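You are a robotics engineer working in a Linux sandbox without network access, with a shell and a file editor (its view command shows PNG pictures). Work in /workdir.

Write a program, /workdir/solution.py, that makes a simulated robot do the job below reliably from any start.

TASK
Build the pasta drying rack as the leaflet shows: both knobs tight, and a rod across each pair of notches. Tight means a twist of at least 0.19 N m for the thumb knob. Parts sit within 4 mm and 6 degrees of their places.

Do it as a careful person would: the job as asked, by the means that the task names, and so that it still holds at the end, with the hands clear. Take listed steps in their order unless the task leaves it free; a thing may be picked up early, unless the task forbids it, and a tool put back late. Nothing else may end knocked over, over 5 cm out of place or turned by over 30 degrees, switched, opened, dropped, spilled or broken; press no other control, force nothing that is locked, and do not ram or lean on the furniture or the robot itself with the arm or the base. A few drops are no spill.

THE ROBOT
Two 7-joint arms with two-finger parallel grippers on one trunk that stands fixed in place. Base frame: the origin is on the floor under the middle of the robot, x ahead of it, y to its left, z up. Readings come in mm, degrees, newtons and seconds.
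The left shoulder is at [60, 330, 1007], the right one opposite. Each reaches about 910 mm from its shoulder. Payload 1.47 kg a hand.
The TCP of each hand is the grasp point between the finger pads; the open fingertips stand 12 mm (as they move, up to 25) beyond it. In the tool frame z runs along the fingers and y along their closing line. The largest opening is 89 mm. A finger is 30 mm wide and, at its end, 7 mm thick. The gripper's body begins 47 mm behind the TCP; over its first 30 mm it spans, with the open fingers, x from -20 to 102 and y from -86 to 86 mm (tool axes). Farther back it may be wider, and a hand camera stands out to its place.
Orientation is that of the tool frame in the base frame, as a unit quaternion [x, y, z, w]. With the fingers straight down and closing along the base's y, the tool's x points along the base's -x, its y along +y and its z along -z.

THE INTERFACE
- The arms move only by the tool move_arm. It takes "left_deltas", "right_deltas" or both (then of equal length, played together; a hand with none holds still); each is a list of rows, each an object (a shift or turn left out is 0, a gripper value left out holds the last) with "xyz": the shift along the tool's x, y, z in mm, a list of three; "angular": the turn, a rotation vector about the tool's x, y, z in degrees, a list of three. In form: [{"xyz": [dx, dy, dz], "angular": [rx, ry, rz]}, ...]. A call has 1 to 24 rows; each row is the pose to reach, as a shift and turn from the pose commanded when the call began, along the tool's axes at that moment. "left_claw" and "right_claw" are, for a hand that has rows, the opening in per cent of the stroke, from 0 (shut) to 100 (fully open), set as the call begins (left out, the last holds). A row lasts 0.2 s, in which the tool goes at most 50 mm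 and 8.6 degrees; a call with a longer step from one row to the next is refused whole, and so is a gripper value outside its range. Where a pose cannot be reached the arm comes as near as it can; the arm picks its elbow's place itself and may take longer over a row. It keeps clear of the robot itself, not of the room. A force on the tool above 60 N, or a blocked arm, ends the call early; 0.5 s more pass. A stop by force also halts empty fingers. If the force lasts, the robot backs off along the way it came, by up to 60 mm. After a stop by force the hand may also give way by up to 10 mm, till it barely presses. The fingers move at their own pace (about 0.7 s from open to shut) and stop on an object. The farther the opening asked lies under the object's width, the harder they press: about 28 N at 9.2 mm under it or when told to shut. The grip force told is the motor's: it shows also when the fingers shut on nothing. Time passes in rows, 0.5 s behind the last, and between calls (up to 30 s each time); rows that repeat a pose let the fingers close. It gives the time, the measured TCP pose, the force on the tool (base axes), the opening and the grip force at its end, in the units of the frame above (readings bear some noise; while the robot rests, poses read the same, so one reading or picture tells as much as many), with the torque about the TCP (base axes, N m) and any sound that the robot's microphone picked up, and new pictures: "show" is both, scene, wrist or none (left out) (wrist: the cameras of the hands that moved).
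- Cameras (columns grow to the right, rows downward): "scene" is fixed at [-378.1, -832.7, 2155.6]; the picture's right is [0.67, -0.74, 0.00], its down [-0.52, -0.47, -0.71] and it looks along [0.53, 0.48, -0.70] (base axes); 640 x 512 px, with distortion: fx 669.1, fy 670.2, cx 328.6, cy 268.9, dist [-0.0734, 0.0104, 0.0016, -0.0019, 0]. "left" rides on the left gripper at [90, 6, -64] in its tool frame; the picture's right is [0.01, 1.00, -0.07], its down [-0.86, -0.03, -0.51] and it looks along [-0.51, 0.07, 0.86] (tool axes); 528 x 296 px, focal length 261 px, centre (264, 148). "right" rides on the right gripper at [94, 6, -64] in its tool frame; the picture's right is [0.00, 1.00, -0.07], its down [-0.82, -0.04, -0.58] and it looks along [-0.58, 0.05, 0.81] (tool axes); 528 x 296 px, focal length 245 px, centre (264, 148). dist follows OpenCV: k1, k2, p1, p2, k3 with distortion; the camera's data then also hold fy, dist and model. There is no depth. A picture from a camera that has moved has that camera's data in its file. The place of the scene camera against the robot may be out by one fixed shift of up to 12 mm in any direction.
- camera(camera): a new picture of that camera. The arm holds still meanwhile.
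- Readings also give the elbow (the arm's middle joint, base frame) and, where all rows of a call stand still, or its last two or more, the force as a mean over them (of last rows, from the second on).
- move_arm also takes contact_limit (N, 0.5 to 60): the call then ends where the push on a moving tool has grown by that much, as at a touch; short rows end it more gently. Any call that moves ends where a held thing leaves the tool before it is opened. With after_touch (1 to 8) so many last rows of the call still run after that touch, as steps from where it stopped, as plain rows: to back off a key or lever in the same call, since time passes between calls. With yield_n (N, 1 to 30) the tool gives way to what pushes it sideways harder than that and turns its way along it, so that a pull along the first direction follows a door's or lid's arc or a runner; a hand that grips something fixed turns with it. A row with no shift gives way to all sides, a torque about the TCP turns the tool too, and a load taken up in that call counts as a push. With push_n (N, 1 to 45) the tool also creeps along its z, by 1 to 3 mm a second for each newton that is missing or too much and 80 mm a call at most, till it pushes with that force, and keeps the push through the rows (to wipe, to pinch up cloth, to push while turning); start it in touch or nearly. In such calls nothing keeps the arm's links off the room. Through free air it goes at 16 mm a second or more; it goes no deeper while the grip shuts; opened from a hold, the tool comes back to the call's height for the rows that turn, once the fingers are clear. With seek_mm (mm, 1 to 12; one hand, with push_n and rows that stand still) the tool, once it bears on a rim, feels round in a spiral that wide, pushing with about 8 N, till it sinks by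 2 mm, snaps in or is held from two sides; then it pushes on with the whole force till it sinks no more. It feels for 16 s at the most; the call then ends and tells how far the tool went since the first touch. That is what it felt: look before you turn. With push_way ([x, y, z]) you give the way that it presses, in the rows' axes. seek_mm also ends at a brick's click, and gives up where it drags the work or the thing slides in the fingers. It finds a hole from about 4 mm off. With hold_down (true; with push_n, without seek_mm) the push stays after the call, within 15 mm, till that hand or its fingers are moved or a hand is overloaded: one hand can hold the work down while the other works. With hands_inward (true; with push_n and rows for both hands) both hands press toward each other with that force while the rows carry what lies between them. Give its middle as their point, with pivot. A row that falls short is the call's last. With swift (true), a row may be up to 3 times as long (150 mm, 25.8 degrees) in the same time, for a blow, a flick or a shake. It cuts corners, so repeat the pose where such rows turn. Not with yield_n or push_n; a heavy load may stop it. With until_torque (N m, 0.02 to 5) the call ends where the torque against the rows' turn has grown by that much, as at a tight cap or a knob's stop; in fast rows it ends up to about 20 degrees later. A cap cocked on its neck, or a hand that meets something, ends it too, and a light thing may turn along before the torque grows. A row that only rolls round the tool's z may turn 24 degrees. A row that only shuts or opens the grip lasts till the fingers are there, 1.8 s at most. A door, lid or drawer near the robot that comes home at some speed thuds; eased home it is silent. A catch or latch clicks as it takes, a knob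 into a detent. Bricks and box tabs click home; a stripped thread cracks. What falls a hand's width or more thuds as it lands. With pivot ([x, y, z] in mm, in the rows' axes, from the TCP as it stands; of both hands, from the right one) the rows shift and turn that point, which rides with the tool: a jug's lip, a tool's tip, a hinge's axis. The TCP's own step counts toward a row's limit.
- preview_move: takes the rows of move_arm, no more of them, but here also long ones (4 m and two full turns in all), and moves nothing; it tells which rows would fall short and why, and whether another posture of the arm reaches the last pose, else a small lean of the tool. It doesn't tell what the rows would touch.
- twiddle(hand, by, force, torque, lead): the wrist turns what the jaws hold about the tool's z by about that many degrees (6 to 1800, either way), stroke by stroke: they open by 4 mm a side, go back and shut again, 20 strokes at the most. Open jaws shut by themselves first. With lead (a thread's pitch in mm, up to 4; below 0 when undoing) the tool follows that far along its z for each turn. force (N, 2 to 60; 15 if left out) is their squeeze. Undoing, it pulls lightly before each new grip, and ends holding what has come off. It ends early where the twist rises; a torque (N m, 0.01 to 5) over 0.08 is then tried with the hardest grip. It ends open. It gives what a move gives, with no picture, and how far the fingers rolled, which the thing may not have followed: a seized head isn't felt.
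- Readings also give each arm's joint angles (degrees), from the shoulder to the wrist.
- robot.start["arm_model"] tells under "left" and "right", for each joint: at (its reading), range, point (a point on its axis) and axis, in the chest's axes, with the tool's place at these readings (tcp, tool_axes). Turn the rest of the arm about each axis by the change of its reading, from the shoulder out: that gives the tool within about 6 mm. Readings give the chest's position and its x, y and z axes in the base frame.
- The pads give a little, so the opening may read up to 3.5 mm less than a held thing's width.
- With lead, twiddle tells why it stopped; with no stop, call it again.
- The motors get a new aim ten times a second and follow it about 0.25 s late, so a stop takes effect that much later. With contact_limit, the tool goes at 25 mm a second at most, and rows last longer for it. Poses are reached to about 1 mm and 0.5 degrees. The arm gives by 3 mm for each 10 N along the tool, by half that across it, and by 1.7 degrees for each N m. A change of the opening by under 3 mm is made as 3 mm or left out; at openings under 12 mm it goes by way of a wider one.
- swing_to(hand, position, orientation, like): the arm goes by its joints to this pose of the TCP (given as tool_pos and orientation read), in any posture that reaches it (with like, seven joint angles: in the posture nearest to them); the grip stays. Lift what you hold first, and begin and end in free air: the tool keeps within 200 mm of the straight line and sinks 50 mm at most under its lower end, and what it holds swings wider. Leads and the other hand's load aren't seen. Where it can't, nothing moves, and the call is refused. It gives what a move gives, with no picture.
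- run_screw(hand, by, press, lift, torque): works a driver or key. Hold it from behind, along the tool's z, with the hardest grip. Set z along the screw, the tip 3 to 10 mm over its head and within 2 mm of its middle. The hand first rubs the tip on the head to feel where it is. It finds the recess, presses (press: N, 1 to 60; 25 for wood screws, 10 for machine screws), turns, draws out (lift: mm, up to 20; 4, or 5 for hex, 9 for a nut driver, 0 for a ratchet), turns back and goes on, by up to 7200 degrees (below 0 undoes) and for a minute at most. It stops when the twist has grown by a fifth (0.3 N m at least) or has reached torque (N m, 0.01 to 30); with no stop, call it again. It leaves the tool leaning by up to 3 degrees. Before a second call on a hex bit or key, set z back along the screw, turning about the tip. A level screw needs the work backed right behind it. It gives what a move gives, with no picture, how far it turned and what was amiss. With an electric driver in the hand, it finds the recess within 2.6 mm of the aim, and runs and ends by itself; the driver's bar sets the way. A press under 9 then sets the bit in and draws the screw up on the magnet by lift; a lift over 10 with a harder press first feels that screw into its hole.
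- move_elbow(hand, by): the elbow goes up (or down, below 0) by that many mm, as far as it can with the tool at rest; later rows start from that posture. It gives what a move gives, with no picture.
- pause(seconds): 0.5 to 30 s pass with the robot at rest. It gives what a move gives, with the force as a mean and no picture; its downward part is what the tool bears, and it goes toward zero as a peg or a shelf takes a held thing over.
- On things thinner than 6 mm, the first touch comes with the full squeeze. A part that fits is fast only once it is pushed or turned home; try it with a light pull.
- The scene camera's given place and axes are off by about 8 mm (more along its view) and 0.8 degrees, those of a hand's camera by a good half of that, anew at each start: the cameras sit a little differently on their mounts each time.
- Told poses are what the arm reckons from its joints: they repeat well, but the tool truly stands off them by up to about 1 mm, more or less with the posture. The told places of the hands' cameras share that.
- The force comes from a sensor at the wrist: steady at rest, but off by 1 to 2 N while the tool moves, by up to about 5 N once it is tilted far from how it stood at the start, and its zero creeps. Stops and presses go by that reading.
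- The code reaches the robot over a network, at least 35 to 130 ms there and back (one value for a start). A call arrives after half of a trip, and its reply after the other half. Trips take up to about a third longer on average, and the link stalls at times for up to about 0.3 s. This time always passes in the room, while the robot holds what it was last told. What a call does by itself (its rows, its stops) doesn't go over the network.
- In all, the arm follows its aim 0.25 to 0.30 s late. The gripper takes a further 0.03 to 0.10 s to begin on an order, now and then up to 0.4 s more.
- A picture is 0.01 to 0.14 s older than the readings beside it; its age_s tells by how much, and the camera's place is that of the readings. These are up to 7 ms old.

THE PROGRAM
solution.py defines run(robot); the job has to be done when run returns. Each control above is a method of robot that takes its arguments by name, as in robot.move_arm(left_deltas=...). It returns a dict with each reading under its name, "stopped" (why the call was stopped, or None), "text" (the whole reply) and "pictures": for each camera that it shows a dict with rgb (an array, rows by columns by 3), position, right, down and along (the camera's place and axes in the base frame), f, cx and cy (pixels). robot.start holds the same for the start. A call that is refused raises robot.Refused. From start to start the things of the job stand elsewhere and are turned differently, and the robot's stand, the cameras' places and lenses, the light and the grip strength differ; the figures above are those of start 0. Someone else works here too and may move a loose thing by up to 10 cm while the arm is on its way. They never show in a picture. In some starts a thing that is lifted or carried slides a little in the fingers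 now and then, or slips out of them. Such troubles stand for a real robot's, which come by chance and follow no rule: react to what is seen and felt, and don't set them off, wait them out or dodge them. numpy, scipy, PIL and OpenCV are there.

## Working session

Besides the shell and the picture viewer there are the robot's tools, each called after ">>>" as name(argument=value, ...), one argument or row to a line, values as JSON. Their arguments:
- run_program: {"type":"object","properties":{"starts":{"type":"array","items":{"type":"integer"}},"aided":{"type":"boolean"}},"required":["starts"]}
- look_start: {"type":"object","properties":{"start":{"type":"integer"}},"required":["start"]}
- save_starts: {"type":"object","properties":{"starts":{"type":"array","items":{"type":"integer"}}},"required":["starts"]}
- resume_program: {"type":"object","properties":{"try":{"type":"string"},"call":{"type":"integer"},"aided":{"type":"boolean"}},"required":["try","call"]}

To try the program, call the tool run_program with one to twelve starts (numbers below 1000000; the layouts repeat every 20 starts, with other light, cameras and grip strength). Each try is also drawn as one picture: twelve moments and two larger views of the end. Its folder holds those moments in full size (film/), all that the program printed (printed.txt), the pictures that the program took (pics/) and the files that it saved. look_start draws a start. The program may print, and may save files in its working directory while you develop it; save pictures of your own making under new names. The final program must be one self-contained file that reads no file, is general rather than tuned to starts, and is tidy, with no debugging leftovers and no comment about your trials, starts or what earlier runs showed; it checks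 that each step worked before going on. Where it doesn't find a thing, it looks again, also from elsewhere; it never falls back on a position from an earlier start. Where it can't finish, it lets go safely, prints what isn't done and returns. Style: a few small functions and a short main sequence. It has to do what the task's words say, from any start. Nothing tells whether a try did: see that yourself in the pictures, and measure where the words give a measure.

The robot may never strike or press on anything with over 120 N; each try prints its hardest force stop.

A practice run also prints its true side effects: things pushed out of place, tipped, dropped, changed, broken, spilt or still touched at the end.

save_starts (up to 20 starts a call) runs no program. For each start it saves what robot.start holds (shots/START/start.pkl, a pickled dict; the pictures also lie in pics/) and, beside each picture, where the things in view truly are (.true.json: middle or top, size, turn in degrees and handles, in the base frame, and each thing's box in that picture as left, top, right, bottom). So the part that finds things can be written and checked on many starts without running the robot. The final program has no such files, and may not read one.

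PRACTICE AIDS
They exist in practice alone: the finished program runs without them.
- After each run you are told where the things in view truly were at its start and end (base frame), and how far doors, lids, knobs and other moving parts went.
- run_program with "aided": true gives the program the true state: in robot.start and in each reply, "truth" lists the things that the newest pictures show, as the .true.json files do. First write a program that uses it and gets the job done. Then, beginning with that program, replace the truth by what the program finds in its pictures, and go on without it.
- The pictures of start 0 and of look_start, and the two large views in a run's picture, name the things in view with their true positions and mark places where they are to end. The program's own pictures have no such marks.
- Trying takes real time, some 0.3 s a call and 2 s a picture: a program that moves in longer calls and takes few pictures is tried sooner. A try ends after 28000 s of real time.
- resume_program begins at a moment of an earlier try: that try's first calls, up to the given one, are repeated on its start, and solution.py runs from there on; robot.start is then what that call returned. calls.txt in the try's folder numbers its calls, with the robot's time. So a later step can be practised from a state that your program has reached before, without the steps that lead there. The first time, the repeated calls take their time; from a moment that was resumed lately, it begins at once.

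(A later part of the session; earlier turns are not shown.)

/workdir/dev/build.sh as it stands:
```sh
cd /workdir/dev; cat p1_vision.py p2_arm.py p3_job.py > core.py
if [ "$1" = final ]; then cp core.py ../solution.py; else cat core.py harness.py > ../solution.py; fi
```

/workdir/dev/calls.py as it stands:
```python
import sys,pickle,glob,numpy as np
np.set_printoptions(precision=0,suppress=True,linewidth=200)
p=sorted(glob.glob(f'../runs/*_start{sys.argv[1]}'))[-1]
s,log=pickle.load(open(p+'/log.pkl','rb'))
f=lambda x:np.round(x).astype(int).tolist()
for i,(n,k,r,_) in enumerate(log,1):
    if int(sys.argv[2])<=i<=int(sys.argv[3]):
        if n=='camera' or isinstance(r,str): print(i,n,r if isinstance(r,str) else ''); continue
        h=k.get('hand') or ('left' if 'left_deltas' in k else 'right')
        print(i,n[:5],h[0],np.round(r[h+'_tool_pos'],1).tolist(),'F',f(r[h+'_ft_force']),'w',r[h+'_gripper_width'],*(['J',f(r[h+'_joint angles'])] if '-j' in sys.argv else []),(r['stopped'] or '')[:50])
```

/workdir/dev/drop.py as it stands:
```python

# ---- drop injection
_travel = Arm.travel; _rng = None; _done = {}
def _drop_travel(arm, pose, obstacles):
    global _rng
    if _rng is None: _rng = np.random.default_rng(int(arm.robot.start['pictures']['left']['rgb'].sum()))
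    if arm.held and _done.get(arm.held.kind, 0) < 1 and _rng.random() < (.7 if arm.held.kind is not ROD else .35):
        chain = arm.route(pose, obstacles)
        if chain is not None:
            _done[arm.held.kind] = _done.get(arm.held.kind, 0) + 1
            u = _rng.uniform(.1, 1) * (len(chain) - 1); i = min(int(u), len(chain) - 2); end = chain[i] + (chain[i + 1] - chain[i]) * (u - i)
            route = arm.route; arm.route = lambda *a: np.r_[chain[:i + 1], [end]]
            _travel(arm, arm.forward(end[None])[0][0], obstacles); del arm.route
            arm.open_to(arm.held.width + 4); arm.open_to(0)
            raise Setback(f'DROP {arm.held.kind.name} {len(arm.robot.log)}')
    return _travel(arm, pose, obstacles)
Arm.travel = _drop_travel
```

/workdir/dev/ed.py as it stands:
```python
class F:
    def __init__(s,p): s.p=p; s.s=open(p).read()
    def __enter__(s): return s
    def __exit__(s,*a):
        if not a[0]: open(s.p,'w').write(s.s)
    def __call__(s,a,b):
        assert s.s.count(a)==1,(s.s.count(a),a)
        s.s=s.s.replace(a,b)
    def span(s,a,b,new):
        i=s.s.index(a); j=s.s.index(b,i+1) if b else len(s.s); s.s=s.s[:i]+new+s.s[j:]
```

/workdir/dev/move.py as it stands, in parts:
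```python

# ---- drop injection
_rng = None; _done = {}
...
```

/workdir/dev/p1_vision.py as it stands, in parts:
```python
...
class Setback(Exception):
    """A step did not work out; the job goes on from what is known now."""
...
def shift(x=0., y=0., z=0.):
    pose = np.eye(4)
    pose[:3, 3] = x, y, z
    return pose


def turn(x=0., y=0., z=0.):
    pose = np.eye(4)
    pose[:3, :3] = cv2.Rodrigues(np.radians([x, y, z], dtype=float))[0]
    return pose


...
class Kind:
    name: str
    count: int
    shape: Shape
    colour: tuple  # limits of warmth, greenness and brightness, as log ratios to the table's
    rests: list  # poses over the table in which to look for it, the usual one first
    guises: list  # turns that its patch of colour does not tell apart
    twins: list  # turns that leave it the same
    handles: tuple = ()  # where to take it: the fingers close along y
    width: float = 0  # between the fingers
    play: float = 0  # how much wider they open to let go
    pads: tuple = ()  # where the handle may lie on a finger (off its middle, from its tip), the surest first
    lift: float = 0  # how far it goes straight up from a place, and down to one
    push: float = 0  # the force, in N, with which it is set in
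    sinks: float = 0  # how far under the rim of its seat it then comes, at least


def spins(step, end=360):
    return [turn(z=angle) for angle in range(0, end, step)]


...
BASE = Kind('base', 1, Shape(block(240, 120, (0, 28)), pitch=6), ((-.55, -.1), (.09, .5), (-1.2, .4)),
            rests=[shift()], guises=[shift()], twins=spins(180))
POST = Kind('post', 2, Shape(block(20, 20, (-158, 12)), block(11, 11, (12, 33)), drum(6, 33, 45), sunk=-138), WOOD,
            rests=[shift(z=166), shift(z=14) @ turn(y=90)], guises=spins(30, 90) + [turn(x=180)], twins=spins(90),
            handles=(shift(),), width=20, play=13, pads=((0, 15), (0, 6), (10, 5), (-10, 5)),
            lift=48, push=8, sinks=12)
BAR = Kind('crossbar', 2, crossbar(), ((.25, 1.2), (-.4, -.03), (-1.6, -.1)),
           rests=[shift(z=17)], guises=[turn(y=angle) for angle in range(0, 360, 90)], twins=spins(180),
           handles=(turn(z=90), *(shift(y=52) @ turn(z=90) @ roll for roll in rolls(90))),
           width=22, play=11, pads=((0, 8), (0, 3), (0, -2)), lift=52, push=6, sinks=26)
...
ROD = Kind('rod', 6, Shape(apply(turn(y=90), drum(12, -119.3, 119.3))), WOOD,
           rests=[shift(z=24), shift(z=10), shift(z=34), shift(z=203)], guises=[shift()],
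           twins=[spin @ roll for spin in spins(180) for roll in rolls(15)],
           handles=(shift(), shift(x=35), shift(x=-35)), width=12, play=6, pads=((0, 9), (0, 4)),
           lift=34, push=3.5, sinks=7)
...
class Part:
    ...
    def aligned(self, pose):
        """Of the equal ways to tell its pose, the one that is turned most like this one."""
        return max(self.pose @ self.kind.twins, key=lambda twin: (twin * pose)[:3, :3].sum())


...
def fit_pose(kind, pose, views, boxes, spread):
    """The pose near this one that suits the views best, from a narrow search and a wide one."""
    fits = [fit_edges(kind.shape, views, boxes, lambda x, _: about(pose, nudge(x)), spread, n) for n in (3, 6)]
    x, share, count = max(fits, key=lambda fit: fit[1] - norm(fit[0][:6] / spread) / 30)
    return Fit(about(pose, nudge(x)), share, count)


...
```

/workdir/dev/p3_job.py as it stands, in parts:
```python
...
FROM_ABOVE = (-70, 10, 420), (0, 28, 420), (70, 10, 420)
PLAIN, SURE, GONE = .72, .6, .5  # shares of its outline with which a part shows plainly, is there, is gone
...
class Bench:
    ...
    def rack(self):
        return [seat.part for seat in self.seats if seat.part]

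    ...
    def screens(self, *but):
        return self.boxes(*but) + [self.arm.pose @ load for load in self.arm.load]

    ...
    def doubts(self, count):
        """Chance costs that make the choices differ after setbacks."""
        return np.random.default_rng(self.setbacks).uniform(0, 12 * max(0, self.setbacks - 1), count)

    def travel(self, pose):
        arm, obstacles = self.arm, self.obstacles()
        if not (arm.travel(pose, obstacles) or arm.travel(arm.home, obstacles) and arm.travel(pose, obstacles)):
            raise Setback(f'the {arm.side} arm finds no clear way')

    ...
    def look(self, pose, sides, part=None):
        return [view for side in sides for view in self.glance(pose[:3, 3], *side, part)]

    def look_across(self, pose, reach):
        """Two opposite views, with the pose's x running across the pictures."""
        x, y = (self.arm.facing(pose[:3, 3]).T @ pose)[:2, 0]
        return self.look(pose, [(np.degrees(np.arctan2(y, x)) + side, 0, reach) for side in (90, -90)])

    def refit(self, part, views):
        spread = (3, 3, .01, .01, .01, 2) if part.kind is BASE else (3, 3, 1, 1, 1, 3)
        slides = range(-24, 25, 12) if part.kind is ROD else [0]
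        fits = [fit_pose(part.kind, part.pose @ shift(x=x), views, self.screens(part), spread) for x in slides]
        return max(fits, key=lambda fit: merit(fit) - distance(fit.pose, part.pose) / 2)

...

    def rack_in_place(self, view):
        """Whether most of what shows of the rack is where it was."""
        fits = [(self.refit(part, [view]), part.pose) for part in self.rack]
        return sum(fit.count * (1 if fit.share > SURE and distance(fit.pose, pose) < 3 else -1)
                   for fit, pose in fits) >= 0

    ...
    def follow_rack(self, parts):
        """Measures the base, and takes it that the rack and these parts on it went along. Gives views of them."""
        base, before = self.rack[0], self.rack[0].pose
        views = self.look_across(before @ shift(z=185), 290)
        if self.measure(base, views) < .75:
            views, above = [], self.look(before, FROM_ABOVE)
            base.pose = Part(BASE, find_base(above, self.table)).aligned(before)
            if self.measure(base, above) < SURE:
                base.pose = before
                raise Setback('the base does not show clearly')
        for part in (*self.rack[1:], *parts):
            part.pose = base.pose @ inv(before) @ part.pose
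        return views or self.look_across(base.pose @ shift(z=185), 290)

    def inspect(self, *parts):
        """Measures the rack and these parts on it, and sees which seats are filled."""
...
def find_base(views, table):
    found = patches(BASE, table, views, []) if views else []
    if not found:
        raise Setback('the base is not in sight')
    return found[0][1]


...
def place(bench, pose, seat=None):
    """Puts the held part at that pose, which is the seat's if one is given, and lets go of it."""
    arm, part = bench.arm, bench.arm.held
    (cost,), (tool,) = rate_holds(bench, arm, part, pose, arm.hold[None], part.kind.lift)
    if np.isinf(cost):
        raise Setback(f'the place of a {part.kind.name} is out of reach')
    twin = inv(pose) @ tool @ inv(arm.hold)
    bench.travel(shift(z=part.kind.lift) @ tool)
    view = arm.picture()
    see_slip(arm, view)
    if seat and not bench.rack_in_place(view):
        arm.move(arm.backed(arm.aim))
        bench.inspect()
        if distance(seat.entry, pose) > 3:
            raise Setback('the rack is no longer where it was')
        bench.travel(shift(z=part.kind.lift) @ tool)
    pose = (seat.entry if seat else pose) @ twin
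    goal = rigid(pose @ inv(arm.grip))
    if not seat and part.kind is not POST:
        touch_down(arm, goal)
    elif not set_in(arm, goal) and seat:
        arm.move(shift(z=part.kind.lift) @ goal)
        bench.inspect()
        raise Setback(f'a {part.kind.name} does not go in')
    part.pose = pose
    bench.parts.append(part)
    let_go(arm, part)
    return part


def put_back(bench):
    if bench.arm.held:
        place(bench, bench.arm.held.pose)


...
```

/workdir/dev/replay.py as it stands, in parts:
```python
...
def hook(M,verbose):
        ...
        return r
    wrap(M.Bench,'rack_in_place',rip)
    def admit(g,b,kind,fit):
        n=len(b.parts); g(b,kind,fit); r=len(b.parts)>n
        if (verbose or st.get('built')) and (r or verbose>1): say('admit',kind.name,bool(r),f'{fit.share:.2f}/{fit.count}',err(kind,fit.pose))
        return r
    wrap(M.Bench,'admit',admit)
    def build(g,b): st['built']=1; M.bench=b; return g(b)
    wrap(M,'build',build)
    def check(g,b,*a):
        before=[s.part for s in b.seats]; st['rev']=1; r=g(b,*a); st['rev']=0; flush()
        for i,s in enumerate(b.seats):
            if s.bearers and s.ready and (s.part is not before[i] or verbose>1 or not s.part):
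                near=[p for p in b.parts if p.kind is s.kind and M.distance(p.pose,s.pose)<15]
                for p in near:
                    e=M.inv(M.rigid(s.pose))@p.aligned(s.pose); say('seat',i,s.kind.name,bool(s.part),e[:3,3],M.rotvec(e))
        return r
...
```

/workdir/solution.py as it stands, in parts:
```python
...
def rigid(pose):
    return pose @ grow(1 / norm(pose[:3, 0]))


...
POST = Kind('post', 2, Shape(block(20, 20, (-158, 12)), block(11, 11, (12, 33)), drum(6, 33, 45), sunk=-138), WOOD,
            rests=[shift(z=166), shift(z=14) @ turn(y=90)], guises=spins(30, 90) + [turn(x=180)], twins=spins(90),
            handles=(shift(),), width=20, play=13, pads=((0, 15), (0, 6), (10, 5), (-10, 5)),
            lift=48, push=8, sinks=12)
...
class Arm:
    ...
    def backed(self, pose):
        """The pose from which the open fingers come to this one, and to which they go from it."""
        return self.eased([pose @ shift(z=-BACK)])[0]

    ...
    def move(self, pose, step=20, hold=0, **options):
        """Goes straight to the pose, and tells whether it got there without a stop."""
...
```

>>> run_program(
  starts=[23,24,26,29,31],
  aided=true,
)

```text
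start 23: the program ran to its end; ended at 1605 s after 792 calls; force stops 0; side effects: none; picture: runs/022_start23/film.png
truly, at the start (base frame, mm): green marble base middle [459.0, 46.0, 758.0], turned -134.0 degrees; rack post middle [520.0, 428.0, 852.0], turned 86.0 degrees; notched crossbar middle [331.0, 386.0, 763.0], turned -98.0 degrees; rack post middle [503.0, 311.0, 852.0], turned -98.0 degrees; notched crossbar middle [387.0, 378.0, 763.0], turned -98.0 degrees; drying rod middle [330.0, -283.0, 770.0], turned 175.0 degrees; drying rod middle [370.0, -287.0, 770.0], turned 175.0 degrees; drying rod middle [410.0, -291.0, 770.0], turned 175.0 degrees; drying rod middle [450.0, -295.0, 770.0], turned 175.0 degrees; drying rod middle [488.0, -298.0, 770.0], turned -5.0 degrees; drying rod middle [528.0, -302.0, 770.0], turned -5.0 degrees; thumb knob middle [473.0, 273.0, 762.0], turned -34.0 degrees; thumb knob middle [417.0, 258.0, 762.0], turned 15.0 degrees; purple drying mat middle [429.0, -293.0, 756.0], turned -95.0 degrees; blue drying mat middle [428.0, 372.0, 757.0], turned -98.0 degrees; pasta rack leaflet middle [725.0, 92.0, 885.0], turned -94.0 degrees
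truly, at the end (base frame, mm): green marble base middle [459.0, 46.0, 758.0], turned -134.0 degrees; rack post middle [521.0, 110.0, 854.0], turned 46.0 degrees; notched crossbar middle [521.0, 110.0, 932.0], turned 136.0 degrees; rack post middle [398.0, -19.0, 854.0], turned -134.0 degrees; notched crossbar middle [398.0, -18.0, 932.0], turned 136.0 degrees; drying rod middle [388.0, 113.0, 937.0], turned -44.0 degrees; drying rod middle [411.0, 92.0, 937.0], turned -44.0 degrees; drying rod middle [434.0, 71.0, 937.0], turned 136.0 degrees; drying rod middle [507.0, -1.0, 937.0], turned -44.0 degrees; drying rod middle [530.0, -23.0, 937.0], turned -44.0 degrees; drying rod middle [485.0, 20.0, 937.0], turned 136.0 degrees; thumb knob middle [521.0, 110.0, 953.0], turned 141.0 degrees; thumb knob middle [398.0, -19.0, 953.0], turned 123.0 degrees; blue drying mat middle [428.0, 372.0, 757.0], turned -98.0 degrees; purple drying mat middle [429.0, -293.0, 756.0], turned -95.0 degrees
MOVED base 35 post
Setback: the rack is no longer where it was.
MOVED knob 67
Setback: a knob is no longer where it was.
MOVED rod 81
Setback: a rod is no longer where it was.
The rack is built.

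start 24: the program ran to its end; ended at 1315 s after 658 calls; force stops 0; side effects: none; picture: runs/022_start24/film.png
truly, at the start (base frame, mm): green marble base middle [410.0, 37.0, 753.0], turned 165.0 degrees; rack post middle [547.0, 420.0, 846.0], turned 85.0 degrees; notched crossbar middle [315.0, 458.0, 750.0], turned -98.0 degrees; rack post middle [537.0, 303.0, 846.0], turned -95.0 degrees; notched crossbar middle [418.0, 362.0, 758.0], turned -95.0 degrees; drying rod middle [319.0, -241.0, 763.0], turned 8.0 degrees; drying rod middle [358.0, -235.0, 763.0], turned 8.0 degrees; drying rod middle [399.0, -229.0, 763.0], turned -172.0 degrees; drying rod middle [438.0, -223.0, 763.0], turned -172.0 degrees; drying rod middle [477.0, -218.0, 763.0], turned -172.0 degrees; drying rod middle [517.0, -212.0, 763.0], turned -172.0 degrees; thumb knob middle [577.0, 217.0, 750.0], turned -147.0 degrees; thumb knob middle [366.0, 255.0, 757.0], turned -67.0 degrees; purple drying mat middle [418.0, -226.0, 750.0], turned -82.0 degrees; blue drying mat middle [459.0, 359.0, 751.0], turned -95.0 degrees; pasta rack leaflet middle [713.0, -11.0, 877.0], turned -94.0 degrees
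truly, at the end (base frame, mm): green marble base middle [410.0, 37.0, 753.0], turned 165.0 degrees; rack post middle [325.0, 60.0, 848.0], turned 75.0 degrees; notched crossbar middle [325.0, 60.0, 925.0], turned 75.0 degrees; rack post middle [494.0, 14.0, 848.0], turned -105.0 degrees; notched crossbar middle [494.0, 14.0, 925.0], turned -105.0 degrees; drying rod middle [418.0, 71.0, 930.0], turned 75.0 degrees; drying rod middle [382.0, -57.0, 930.0], turned 75.0 degrees; drying rod middle [390.0, -27.0, 930.0], turned -105.0 degrees; drying rod middle [399.0, 3.0, 930.0], turned -105.0 degrees; drying rod middle [435.0, 131.0, 930.0], turned -105.0 degrees; drying rod middle [426.0, 102.0, 930.0], turned -105.0 degrees; thumb knob middle [494.0, 14.0, 946.0], turned -119.0 degrees; thumb knob middle [325.0, 60.0, 946.0], turned -96.0 degrees; blue drying mat middle [458.0, 360.0, 751.0], turned -94.0 degrees
MOVED crossbar 23
Setback: a crossbar is no longer where it was.
Setback: a crossbar did not come up.
MOVED base 31 crossbar
Setback: the base does not show clearly.
Setback: the rack is no longer where it was.
Setback: a crossbar does not go in.
MOVED knob 49
Setback: a knob is no longer where it was.
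MOVED rod 51
Setback: a rod is no longer where it was.
The rack is built.

start 26: the program ran to its end; ended at 1281 s after 561 calls; force stops 0; side effects: none; picture: runs/022_start26/film.png
truly, at the start (base frame, mm): green marble base middle [533.0, 104.0, 759.0], turned -173.0 degrees; rack post middle [598.0, 408.0, 849.0], turned 86.0 degrees; notched crossbar middle [419.0, 354.0, 764.0], turned -94.0 degrees; rack post middle [590.0, 295.0, 849.0], turned -94.0 degrees; notched crossbar middle [474.0, 350.0, 764.0], turned -94.0 degrees; drying rod middle [413.0, -322.0, 768.0], turned 11.0 degrees; drying rod middle [449.0, -315.0, 768.0], turned 11.0 degrees; drying rod middle [487.0, -308.0, 768.0], turned -169.0 degrees; drying rod middle [524.0, -301.0, 768.0], turned -169.0 degrees; drying rod middle [560.0, -294.0, 768.0], turned -169.0 degrees; drying rod middle [596.0, -288.0, 768.0], turned -169.0 degrees; thumb knob middle [663.0, 287.0, 755.0], turned 14.0 degrees; thumb knob middle [661.0, 242.0, 755.0], turned 102.0 degrees; blue drying mat middle [513.0, 348.0, 757.0], turned -94.0 degrees; pasta rack leaflet middle [823.0, 142.0, 885.0], turned -98.0 degrees; purple drying mat middle [505.0, -305.0, 756.0], turned -79.0 degrees
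truly, at the end (base frame, mm): green marble base middle [533.0, 104.0, 759.0], turned -173.0 degrees; rack post middle [449.0, 94.0, 851.0], turned 98.0 degrees; notched crossbar middle [449.0, 94.0, 926.0], turned 96.0 degrees; rack post middle [617.0, 114.0, 851.0], turned -83.0 degrees; notched crossbar middle [617.0, 114.0, 926.0], turned 97.0 degrees; drying rod middle [530.0, 138.0, 930.0], turned 97.0 degrees; drying rod middle [545.0, 11.0, 930.0], turned 97.0 degrees; drying rod middle [526.0, 168.0, 930.0], turned 97.0 degrees; drying rod middle [542.0, 40.0, 930.0], turned -83.0 degrees; drying rod middle [523.0, 197.0, 930.0], turned 97.0 degrees; drying rod middle [537.0, 71.0, 930.0], turned -83.0 degrees; thumb knob middle [617.0, 114.0, 945.0], turned -158.0 degrees; thumb knob middle [449.0, 94.0, 945.0], turned -32.0 degrees
MOVED crossbar 21
Setback: a crossbar is no longer where it was.
MOVED base 19 crossbar
Setback: the rack is no longer where it was.
MOVED knob 66
Setback: a knob is no longer where it was.
MOVED rod 44
Setback: a rod is no longer where it was.
The rack is built.

start 29: the program ran to its end; ended at 283 s after 165 calls; force stops 0; side effects: none; picture: runs/022_start29/film.png
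truly, at the start (base frame, mm): green marble base middle [584.0, 55.0, 763.0], turned -57.0 degrees; rack post middle [683.0, 423.0, 862.0], turned 84.0 degrees; notched crossbar middle [483.0, 371.0, 768.0], turned -96.0 degrees; rack post middle [669.0, 298.0, 862.0], turned -96.0 degrees; notched crossbar middle [543.0, 364.0, 768.0], turned -96.0 degrees; drying rod middle [444.0, -232.0, 772.0], turned -5.0 degrees; drying rod middle [483.0, -235.0, 772.0], turned -5.0 degrees; drying rod middle [521.0, -238.0, 772.0], turned -5.0 degrees; drying rod middle [560.0, -241.0, 772.0], turned -5.0 degrees; drying rod middle [600.0, -244.0, 772.0], turned 175.0 degrees; drying rod middle [639.0, -247.0, 772.0], turned 175.0 degrees; thumb knob middle [708.0, 250.0, 767.0], turned 103.0 degrees; thumb knob middle [554.0, 221.0, 760.0], turned 76.0 degrees; purple drying mat middle [542.0, -240.0, 759.0], turned -95.0 degrees; blue drying mat middle [587.0, 360.0, 761.0], turned -96.0 degrees
truly, at the end (base frame, mm): green marble base middle [584.0, 55.0, 763.0], turned -57.0 degrees; rack post middle [533.0, 133.0, 864.0], turned 34.0 degrees; notched crossbar middle [483.0, 371.0, 768.0], turned -96.0 degrees; rack post middle [636.0, -23.0, 864.0], turned -147.0 degrees; notched crossbar middle [544.0, 364.0, 768.0], turned -96.0 degrees; drying rod middle [444.0, -232.0, 772.0], turned -5.0 degrees; drying rod middle [483.0, -235.0, 772.0], turned -5.0 degrees; drying rod middle [521.0, -238.0, 772.0], turned -5.0 degrees; drying rod middle [560.0, -241.0, 772.0], turned -5.0 degrees; drying rod middle [600.0, -244.0, 772.0], turned 175.0 degrees; drying rod middle [639.0, -247.0, 772.0], turned 175.0 degrees; thumb knob middle [708.0, 250.0, 767.0], turned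 103.0 degrees
MOVED base 43 crossbar
Setback: the place of a crossbar is out of reach.
Setback: the place of a crossbar is out of reach.
Setback: the place of a crossbar is out of reach.
Setback: the place of a crossbar is out of reach.
Setback: the place of a crossbar is out of reach.
Setback: the place of a crossbar is out of reach.
Setback: the place of a crossbar is out of reach.
Not done: crossbar, crossbar, knob, knob, rod, rod, rod, rod, rod, rod.

start 31: the program ran to its end; ended at 297 s after 178 calls; force stops 0; side effects: none; picture: runs/022_start31/film.png
truly, at the start (base frame, mm): green marble base middle [432.0, 37.0, 753.0], turned -87.0 degrees; rack post middle [463.0, 423.0, 844.0], turned 94.0 degrees; notched crossbar middle [292.0, 343.0, 758.0], turned -86.0 degrees; rack post middle [472.0, 309.0, 844.0], turned -86.0 degrees; notched crossbar middle [347.0, 347.0, 758.0], turned -86.0 degrees; drying rod middle [354.0, -349.0, 765.0], turned 13.0 degrees; drying rod middle [396.0, -339.0, 765.0], turned 13.0 degrees; drying rod middle [437.0, -329.0, 765.0], turned 13.0 degrees; drying rod middle [479.0, -319.0, 765.0], turned 13.0 degrees; drying rod middle [522.0, -309.0, 765.0], turned -167.0 degrees; drying rod middle [563.0, -299.0, 765.0], turned -167.0 degrees; thumb knob middle [504.0, 350.0, 757.0], turned -126.0 degrees; thumb knob middle [456.0, 252.0, 757.0], turned -45.0 degrees; purple drying mat middle [459.0, -324.0, 751.0], turned -77.0 degrees; blue drying mat middle [387.0, 350.0, 751.0], turned -86.0 degrees; pasta rack leaflet middle [709.0, 142.0, 877.0], turned -82.0 degrees
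truly, at the end (base frame, mm): green marble base middle [432.0, 37.0, 753.0], turned -87.0 degrees; rack post middle [437.0, -49.0, 846.0], turned 3.0 degrees; notched crossbar middle [292.0, 343.0, 758.0], turned -86.0 degrees; rack post middle [416.0, 11.0, 863.0], turned 156.0 degrees; notched crossbar middle [347.0, 347.0, 758.0], turned -86.0 degrees; drying rod middle [354.0, -349.0, 765.0], turned 13.0 degrees; drying rod middle [396.0, -339.0, 765.0], turned 13.0 degrees; drying rod middle [437.0, -329.0, 765.0], turned 13.0 degrees; drying rod middle [479.0, -319.0, 765.0], turned 13.0 degrees; drying rod middle [522.0, -309.0, 765.0], turned -167.0 degrees; drying rod middle [563.0, -299.0, 765.0], turned -167.0 degrees; thumb knob middle [504.0, 350.0, 757.0], turned -126.0 degrees; thumb knob middle [456.0, 252.0, 757.0], turned -45.0 degrees; blue drying mat middle [387.0, 350.0, 751.0], turned -86.0 degrees; purple drying mat middle [459.0, -324.0, 751.0], turned -77.0 degrees
MOVED base 62 post
Setback: the left arm was stopped: stopped (left hand): the held thing left the tool; the commanded pose is now the measured one.
Setback: there is no post that can be taken.
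Setback: there is no post that can be taken.
Setback: there is no post that can be taken.
Setback: there is no post that can be taken.
Setback: there is no post that can be taken.
Setback: there is no post that can be taken.
Setback: there is no post that can be taken.
Not done: post, crossbar, crossbar, knob, knob, rod, rod, rod, rod, rod, rod.
```

```bash
cd /workdir/dev && sh build.sh; python chk.py 022; (python replay.py 022_start31 95 178 -vv 2>&1 | cut -c1-220 | head -30) & (python replay.py 022_start24 190 330 2>&1 | cut -c1-260 > /tmp/r24.txt); wait; cat /tmp/r24.txt
```

```text
022_start23 base moved 0mm 0d | post 1.2mm 0d |sbar 0.7mm 0d |knob 1.2mm 0d | rod 1.6mm 0d
022_start24 base moved 0mm 0d | post 0.7mm 0d |sbar 0.9mm 0d |knob 0.7mm 0d | rod 2.8mm 0d
022_start26 base moved 0mm 0d | post 0.3mm 1d |sbar 0.4mm 1d |knob 0.5mm 0d | rod 1.4mm 0d
022_start29 base moved 0mm 0d | post 1.0mm 1d |sbar 418.2mm 39d |knob 331.9mm 6d | rod 403.2mm 38d
022_start31 base moved 0mm 0d | post 111.6mm 35d |sbar 438.9mm 7d |knob 351.9mm 0d | rod 395.8mm 2d
95 REFUSED it found no way ther
97 admit knob True 0.93/359 e[-0.6 -0.2 -0.3] y-45 t0
110 admit knob True 0.90/363 e[-0.3 -0.1 -0.4] y-126 t0
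110 pick post left [471.4 309.7 897. ] e[-0.5  0.6 -0.9] y-86 t0
115 post 1v 0.95/187 d1.7 e[-1.9 -0.6 -0.7] y-86 t0
118 post 2v 0.92/331 d0.6 e[-1.8 -0.6 -0.2] y-86 t0
120 >> MOVED base 62 post
123 base 1v 0.23/111 d1.7 e[ 27.5 -53.9   0.3] y-87 t0
123 rack not in place
137 STOP swing_to stopped (left hand): the held thing left the tool; the commanded pose is now the measured one
137 TEXT heard: thud
137 >> Setback: the left arm was stopped: stopped (left hand): the held thing left the tool; the commanded pose is now the measured one.
154 admit post True 0.87/478 e[ -0.   -0.8 -28.1] y156 t0
154 pick post left [462.7 423.3 897.3] e[-0.4  0.8 -0.6] y94 t0
170 set_in post left lean0 slip [ 0.1 -0.   0. ] -0.1 e[ 0.1  0.7 -0.1] y4 t0 pecks [-0.5]
176 base 2v 0.30/342 d1.1 e[ 28.3 -55.7   0.3] y-87 t0 | base 3v 0.86/360 d2.9 e[-0.5  0.5  0.3] y-87 t0 | post 1v 0.94/187 d0.9 e[-1.1 -0.1 -0.5] y94 t0 | post 2v 0.91/331 d0.3 e[-1.3 -0.3 -0.3] y94 t0 | base 1v 0.97/11
176 seat 1 post True [0.3 0.  0.4] [-0.2 -0.3  0.2]
176 >> Setback: there is no post that can be taken.
176 >> Setback: there is no post that can be taken.
176 >> Setback: there is no post that can be taken.
176 >> Setback: there is no post that can be taken.
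176 >> Setback: there is no post that can be taken.
176 >> Setback: there is no post that can be taken.
176 >> Setback: there is no post that can be taken.
178 >> Not done: post, crossbar, crossbar, knob, knob, rod, rod, rod, rod, rod, rod.
193 set_in crossbar left lean0 slip [-0.2  0.   0.1] 0.3 e[ 0.2  0.4 -2. ] y-105 t0 pecks [-0.2]
199 seat 3 crossbar True [0.3 0.2 0.9] [-0.2  0.4  0.2]
199 pick crossbar left [314.8 457.  750. ] e[-0.2 -1.   0. ] y-98 t0
209 >> MOVED base 31 crossbar
213 rack not in place
225 >> Setback: the base does not show clearly.
227 rack not in place
243 base 2v 0.54/226 d2.7 e[30.  -8.4  0.1] y165 t0 | base 3v 0.57/322 d1.3 e[-11.3   3.    0.1] y165 t0 | base 2v 0.52/226 d2.1 e[29.1 -8.   0.1] y165 t0 | base 3v 0.62/310 d1.6 e[-8.2  1.9  0.1] y165 t0 | post 2v 0.83/270 d7.1 e[-1.3 -0.1 -2.4] y-105 t0 | po
243 >> Setback: the rack is no longer where it was.
301 set_in crossbar left lean0 slip [0.1 0.  5.7] 0.1 e[-0.2  0.6 -1.1] y75 t0 pecks [31.5 24.  24.1 24.1 24.2 24.2 24.  24.1 24.  24.1 24.1 24.1 24.  24.1 24.2 24.1 24.1 24.2 16.1]
307 base 2v 0.76/227 d7.1 e[-1.4 -0.1  0.1] y165 t0 | post 2v 0.56/354 d4.3 e[ 0.5 -3.  -2.5] y-105 t0 | cros 2v 0.82/1019 d7.1 e[-0.2 -0.1 -1.2] y-105 t0
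307 >> Setback: a crossbar does not go in.
311 set_in crossbar left lean0 slip [0.3 0.  5.7] 0.3 e[ 0.5  0.2 -1.2] y75 t0 pecks [-0.6]
318 post 2v 0.87/311 d6.5 e[-0.9 -1.1 -2.1] y-105 t0
318 seat 4 crossbar True [-0.5  0.1  0.5] [-0.2 -0.1  0.1]
318 pick knob left [365.2 254.4 759.2] e[-0.9 -0.6 -1.7] y-67 t0
318 >> MOVED knob 49
323 knob 1v 0.25/110 d1.4 e[-42.7  27.2  -1.6] y-67 t0
323 >> Setback: a knob is no longer where it was.
330 end
```

```bash
cd /workdir/dev && python calls.py 31 121 138 | grep -v camera | cut -c1-120; python - <<'E'
from ed import F
with F('p3_job.py') as r:
    r.span('''            views, above = [], self.look(before, FROM_ABOVE)''','''        for part in (*self.rack[1:], *parts):
            part.pose = base.pose''','''            above = self.look(before, FROM_ABOVE)
            found = Part(BASE, find_base(above, self.table)).aligned(before)
            guesses = [Part(BASE, found @ shift(x, y)) for x, y in product((-16, -8, 0, 8, 16), (-8, 0, 8))]
            fit = max((self.refit(guess, views + above) for guess in guesses), key=merit)
            if fit.share < SURE:
                raise Setback('the base does not show clearly')
            views, base.pose = [], fit.pose
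''')
    r('''    if np.isinf(cost):
        raise Setback(f'the place''','''    if np.isinf(cost):
        if seat:
            put_back(bench)
        raise Setback(f'the place''')
with F('p1_vision.py') as r:
    r('''rests=[shift(z=166), shift(z=14) @ turn(y=90)], guises=spins(30, 90) + [turn(x=180)], twins=spins(90),
''','''rests=[shift(z=166), shift(z=14) @ turn(y=90), shift(z=38) @ turn(y=90)],
            guises=[*spins(30, 90), *shift(z=20) @ spins(30, 90), turn(x=180)], twins=spins(90),
''')
    r("rests=[shift(z=17)], guises=[turn(y=angle) for angle in range(0, 360, 90)], twins=spins(180),\n            handles=",
      "rests=[shift(z=17), shift(z=39)], guises=[turn(y=angle) for angle in range(0, 360, 90)],\n            twins=spins(180), handles=")
E
sh build.sh; (python replay.py 022_start31 60 156 -vv -c 2>&1 | grep -v "^.* rod" | cut -c1-220 | head -30) & (python replay.py 022_start24 210 245 -vv -c 2>&1 | tr '|' '\n' | cut -c1-260 | tail -22 > /tmp/r24.txt); wait; cat /tmp/r24.txt
```

```text
121 swing l [517.4, 113.6, 969.3] F [0, 0, -1] w 19.2 
122 swing l [459.3, -104.8, 958.1] F [0, 0, -1] w 19.2 
124 move_ l [458.8, -104.0, 1028.5] F [0, 0, -1] w 19.2 
125 swing l [415.3, -36.1, 1109.1] F [0, 0, 0] w 19.2 
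127 swing l [503.4, -0.8, 1109.2] F [0, 0, -1] w 19.2 
129 swing l [465.3, -74.2, 1061.2] F [0, 0, -1] w 19.2 
131 swing l [460.6, -21.9, 1069.5] F [0, 0, 0] w 19.2 
132 swing l [437.3, 35.3, 1060.9] F [0, 0, 0] w 19.2 
134 swing l [463.1, 23.7, 1062.4] F [0, 0, 0] w 19.2 
135 swing l [491.0, 28.2, 1060.9] F [0, 0, 0] w 19.2 
137 swing l [417.0, 18.2, 1096.3] F [0, 0, 0] w 0.0 stopped (left hand): the held thing left the tool;
138 move_ l [418.0, 18.4, 1096.4] F [0, 0, 0] w 31.8 
81 base 14v 0.93/1811 d0.4 e[-0.1  0.3  0.3] y-87 t0
84 admit post True 0.86/2370 e[-0.5  0.6 -0.9] y-86 t0
84 admit post True 0.85/1577 e[-0.4  0.8 -0.6] y94 t0
84 admit crossbar True 0.88/6893 e[ 0.1  0.4 -0.7] y-86 t0
84 admit crossbar True 0.83/5979 e[-0.2  0.2 -0.8] y-86 t0
95 REFUSED it found no way ther
97 admit knob True 0.93/359 e[-0.6 -0.2 -0.3] y-45 t0
110 admit knob True 0.90/363 e[-0.3 -0.1 -0.4] y-126 t0
110 pick post left [471.4 309.7 897. ] e[-0.5  0.6 -0.9] y-86 t0
115 post 1v 0.95/187 d1.7 e[-1.9 -0.6 -0.7] y-86 t0
118 post 2v 0.92/331 d0.6 e[-1.8 -0.6 -0.2] y-86 t0
120 >> MOVED base 62 post
123 base 1v 0.23/111 d1.7 e[ 27.5 -53.9   0.3] y-87 t0
123 rack not in place
137 STOP swing_to stopped (left hand): the held thing left the tool; the commanded pose is now the measured one
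137 TEXT heard: thud
137 >> Setback: the left arm was stopped: stopped (left hand): the held thing left the tool; the commanded pose is now the measured one.
154 admit post True 0.87/478 e[ -0.   -0.8 -28.1] y156 t0
154 pick post left [462.7 423.3 897.3] e[-0.4  0.8 -0.6] y94 t0
156 end
213 base 1v 0.53/109 d2.0 e[29.6 -7.7  0.1] y165 t0
213 post 1v 0.21/151 d0.2 e[28.7 -7.  -2.8] y-105 t0
213 cros 1v 0.31/213 d0.9 e[29.  -7.1 -1.2] y-105 t0
213 rack not in place
225 >> Setback: the base does not show clearly.
227 rack not in place
239 >> Setback: the base does not show clearly.
241 rack not in place
241 diverged at 241: move_arm for swing_toTraceback (most recent call last):
  File "<stdin>", line 22, in <module>
  File "/workdir/dev/ed.py", line 7, in __call__
    assert s.s.count(a)==1,(s.s.count(a),a)
           ^^^^^^^^^^^^^^^
AssertionError: (0, 'rests=[shift(z=17)], guises=[turn(y=angle) for angle in range(0, 360, 90)], twins=spins(180),\n            handles=')
```

```bash
cd /workdir/dev && python - <<'E'
from ed import F
with F('p3_job.py') as r:
    r.span('''            guesses = [Part(BASE, found''','''            if fit.share < SURE:
                raise Setback('the base''','''            fit = max((fit_pose(BASE, found @ shift(x, y), views + above, self.screens(*self.rack), BASE.spread)
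                       for x, y in product((-16, -8, 0, 8, 16), (-8, 0, 8))), key=merit)
''')
    r('''        spread = (3, 3, .01, .01, .01, 2) if part.kind is BASE else (3, 3, 1, 1, 1, 3)
        slides = range(-24, 25, 12) if part.kind is ROD else [0]
        fits = [fit_pose(part.kind, part.pose @ shift(x=x), views, self.screens(part), spread) for x in slides]
''','''        kind, slides = part.kind, range(-24, 25, 12) if part.kind is ROD else [0]
        fits = [fit_pose(kind, part.pose @ shift(x=x), views, self.screens(part), kind.spread) for x in slides]
''')
with F('p1_vision.py') as r:
    r('''rests=[shift(z=166), shift(z=14) @ turn(y=90)], guises=spins(30, 90) + [turn(x=180)], twins=spins(90),
''','''rests=[shift(z=166), shift(z=14) @ turn(y=90), shift(z=38) @ turn(y=90)],
            guises=[*spins(30, 90), *shift(z=20) @ spins(30, 90), turn(x=180)], twins=spins(90),
''')
    r("rests=[shift(z=17)], guises=[turn(y=angle) for angle in range(0, 360, 90)], twins=spins(180),\n           handles=",
      "rests=[shift(z=17), shift(z=39)], guises=[turn(y=angle) for angle in range(0, 360, 90)],\n           twins=spins(180), handles=")
    r("rests=[shift()], guises=[shift()], twins=spins(180))","rests=[shift()], guises=[shift()], twins=spins(180), spread=(3, 3, .01, .01, .01, 2))")
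    r('''    handles: tuple = ()''','''    spread: tuple = (3, 3, 1, 1, 1, 3)  # how far it is likely to be shifted and turned from its known pose
    handles: tuple = ()''')
E
sh build.sh; (python replay.py 022_start31 60 156 -vv -c 2>&1 | grep "admit post" | cut -c1-220 | head -30) & (python replay.py 022_start24 210 245 -vv -c 2>&1 | tr '|' '\n' | cut -c1-260 | tail -22 > /tmp/r24.txt); wait; cat /tmp/r24.txt
```

```text
84 admit post True 0.86/2370 e[-0.5  0.6 -0.9] y-86 t0
84 admit post True 0.85/1577 e[-0.4  0.8 -0.6] y94 t0
213 base 1v 0.53/109 d2.0 e[29.6 -7.7  0.1] y165 t0
213 post 1v 0.21/151 d0.2 e[28.7 -7.  -2.8] y-105 t0
213 cros 1v 0.31/213 d0.9 e[29.  -7.1 -1.2] y-105 t0
213 rack not in place
225 >> Setback: the base does not show clearly.
227 rack not in place
239 >> Setback: the base does not show clearly.
241 rack not in place
241 diverged at 241: move_arm for swing_to
```

```bash
cd /workdir/dev && sed -i "s/    def build(g,b): st\['built'\]=1; M.bench=b; return g(b)/    def build(g,b,*a): st['built']=1; M.bench=b; return g(b,*a)/; s/wrap(M,'build',build)/wrap(M,'mount',build)/" replay.py; (python replay.py 022_start31 138 156 -vv -c 2>&1 | cut -c1-220 | head -30) & python show.py 022_start24 216 218 220 222 225 235; wait
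```

```text
150 diverged at 150: swing_to for camera
```

View /workdir/dev/a.png

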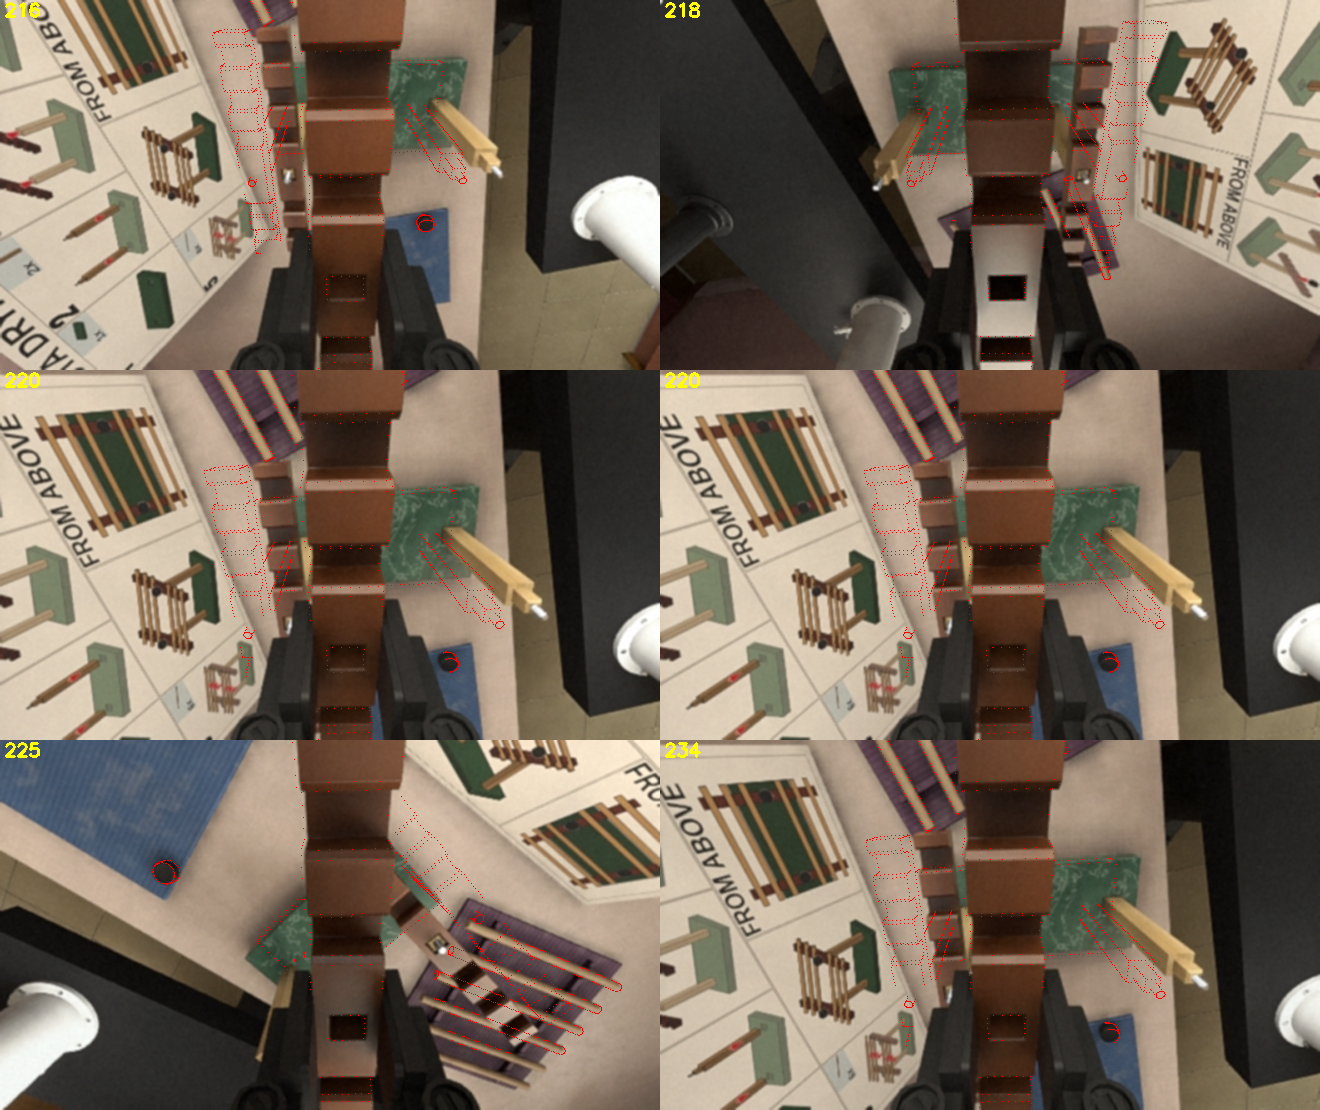

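```bash
cd /workdir/dev && python - <<'E'
from ed import F
with F('p3_job.py') as r:
    r.span('''    if seat and not bench.rack_in_place(view):''','''    if not seat and part.kind is not POST:''','''    if seat and not bench.rack_in_place([view]):
        arm.move(arm.backed(arm.aim))
        if not bench.rack_in_place(bench.look_at_rack()):
            put_back(bench)
            bench.inspect()
            raise Setback('the rack is no longer where it was')
        bench.travel(shift(z=part.kind.lift) @ tool)
    goal = rigid(pose @ inv(arm.grip))
''')
    r('''    twin = inv(pose) @ tool @ inv(arm.hold)
''','''    pose = tool @ inv(arm.hold)
''')
    r('''    def rack_in_place(self, view):''','''    def rack_in_place(self, views):''')
    r('''(self.refit(part, [view]), part.pose)''','''(self.refit(part, views), part.pose)''')
    r('''    def refit(self, part, views):''','''    def look_at_rack(self):
        return self.look_across(self.rack[0].pose @ shift(z=185), 290)

    def refit(self, part, views):''')
    r("views = self.look_across(before @ shift(z=185), 290)","views = self.look_at_rack()")
    r("return views or self.look_across(base.pose @ shift(z=185), 290)","return views or self.look_at_rack()")
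E
sh build.sh; grep -n "^def place" -A36 p3_job.py
python - <<'E'
s=open('move.py').read()+open('drop.py').read().replace('# ---- drop injection','').replace('_rng','_rng2').replace('default_rng2','default_rng').replace('_done','_done2').replace('(.7 if arm.held.kind is not ROD else .35)','(.25 if arm.held.kind is not ROD else .15)')
open('both.py','w').write(s)
E
cat both.py >> ../solution.py;  python -c "import ast;ast.parse(open('../solution.py').read())"
```

```text
482:def place(bench, pose, seat=None):
483-    """Puts the held part at that pose, which is the seat's if one is given, and lets go of it."""
484-    arm, part = bench.arm, bench.arm.held
485-    (cost,), (tool,) = rate_holds(bench, arm, part, pose, arm.hold[None], part.kind.lift)
486-    if np.isinf(cost):
487-        if seat:
488-            put_back(bench)
489-        raise Setback(f'the place of a {part.kind.name} is out of reach')
490-    pose = tool @ inv(arm.hold)
491-    bench.travel(shift(z=part.kind.lift) @ tool)
492-    view = arm.picture()
493-    see_slip(arm, view)
494-    if seat and not bench.rack_in_place([view]):
495-        arm.move(arm.backed(arm.aim))
496-        if not bench.rack_in_place(bench.look_at_rack()):
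497-            put_back(bench)
498-            bench.inspect()
499-            raise Setback('the rack is no longer where it was')
500-        bench.travel(shift(z=part.kind.lift) @ tool)
501-    goal = rigid(pose @ inv(arm.grip))
502-    if not seat and part.kind is not POST:
503-        touch_down(arm, goal)
504-    elif not set_in(arm, goal) and seat:
505-        arm.move(shift(z=part.kind.lift) @ goal)
506-        bench.inspect()
507-        raise Setback(f'a {part.kind.name} does not go in')
508-    part.pose = pose
509-    bench.parts.append(part)
510-    let_go(arm, part)
511-    return part
512-
513-
514-def put_back(bench):
515-    if bench.arm.held:
516-        place(bench, bench.arm.held.pose)
517-
518-
```

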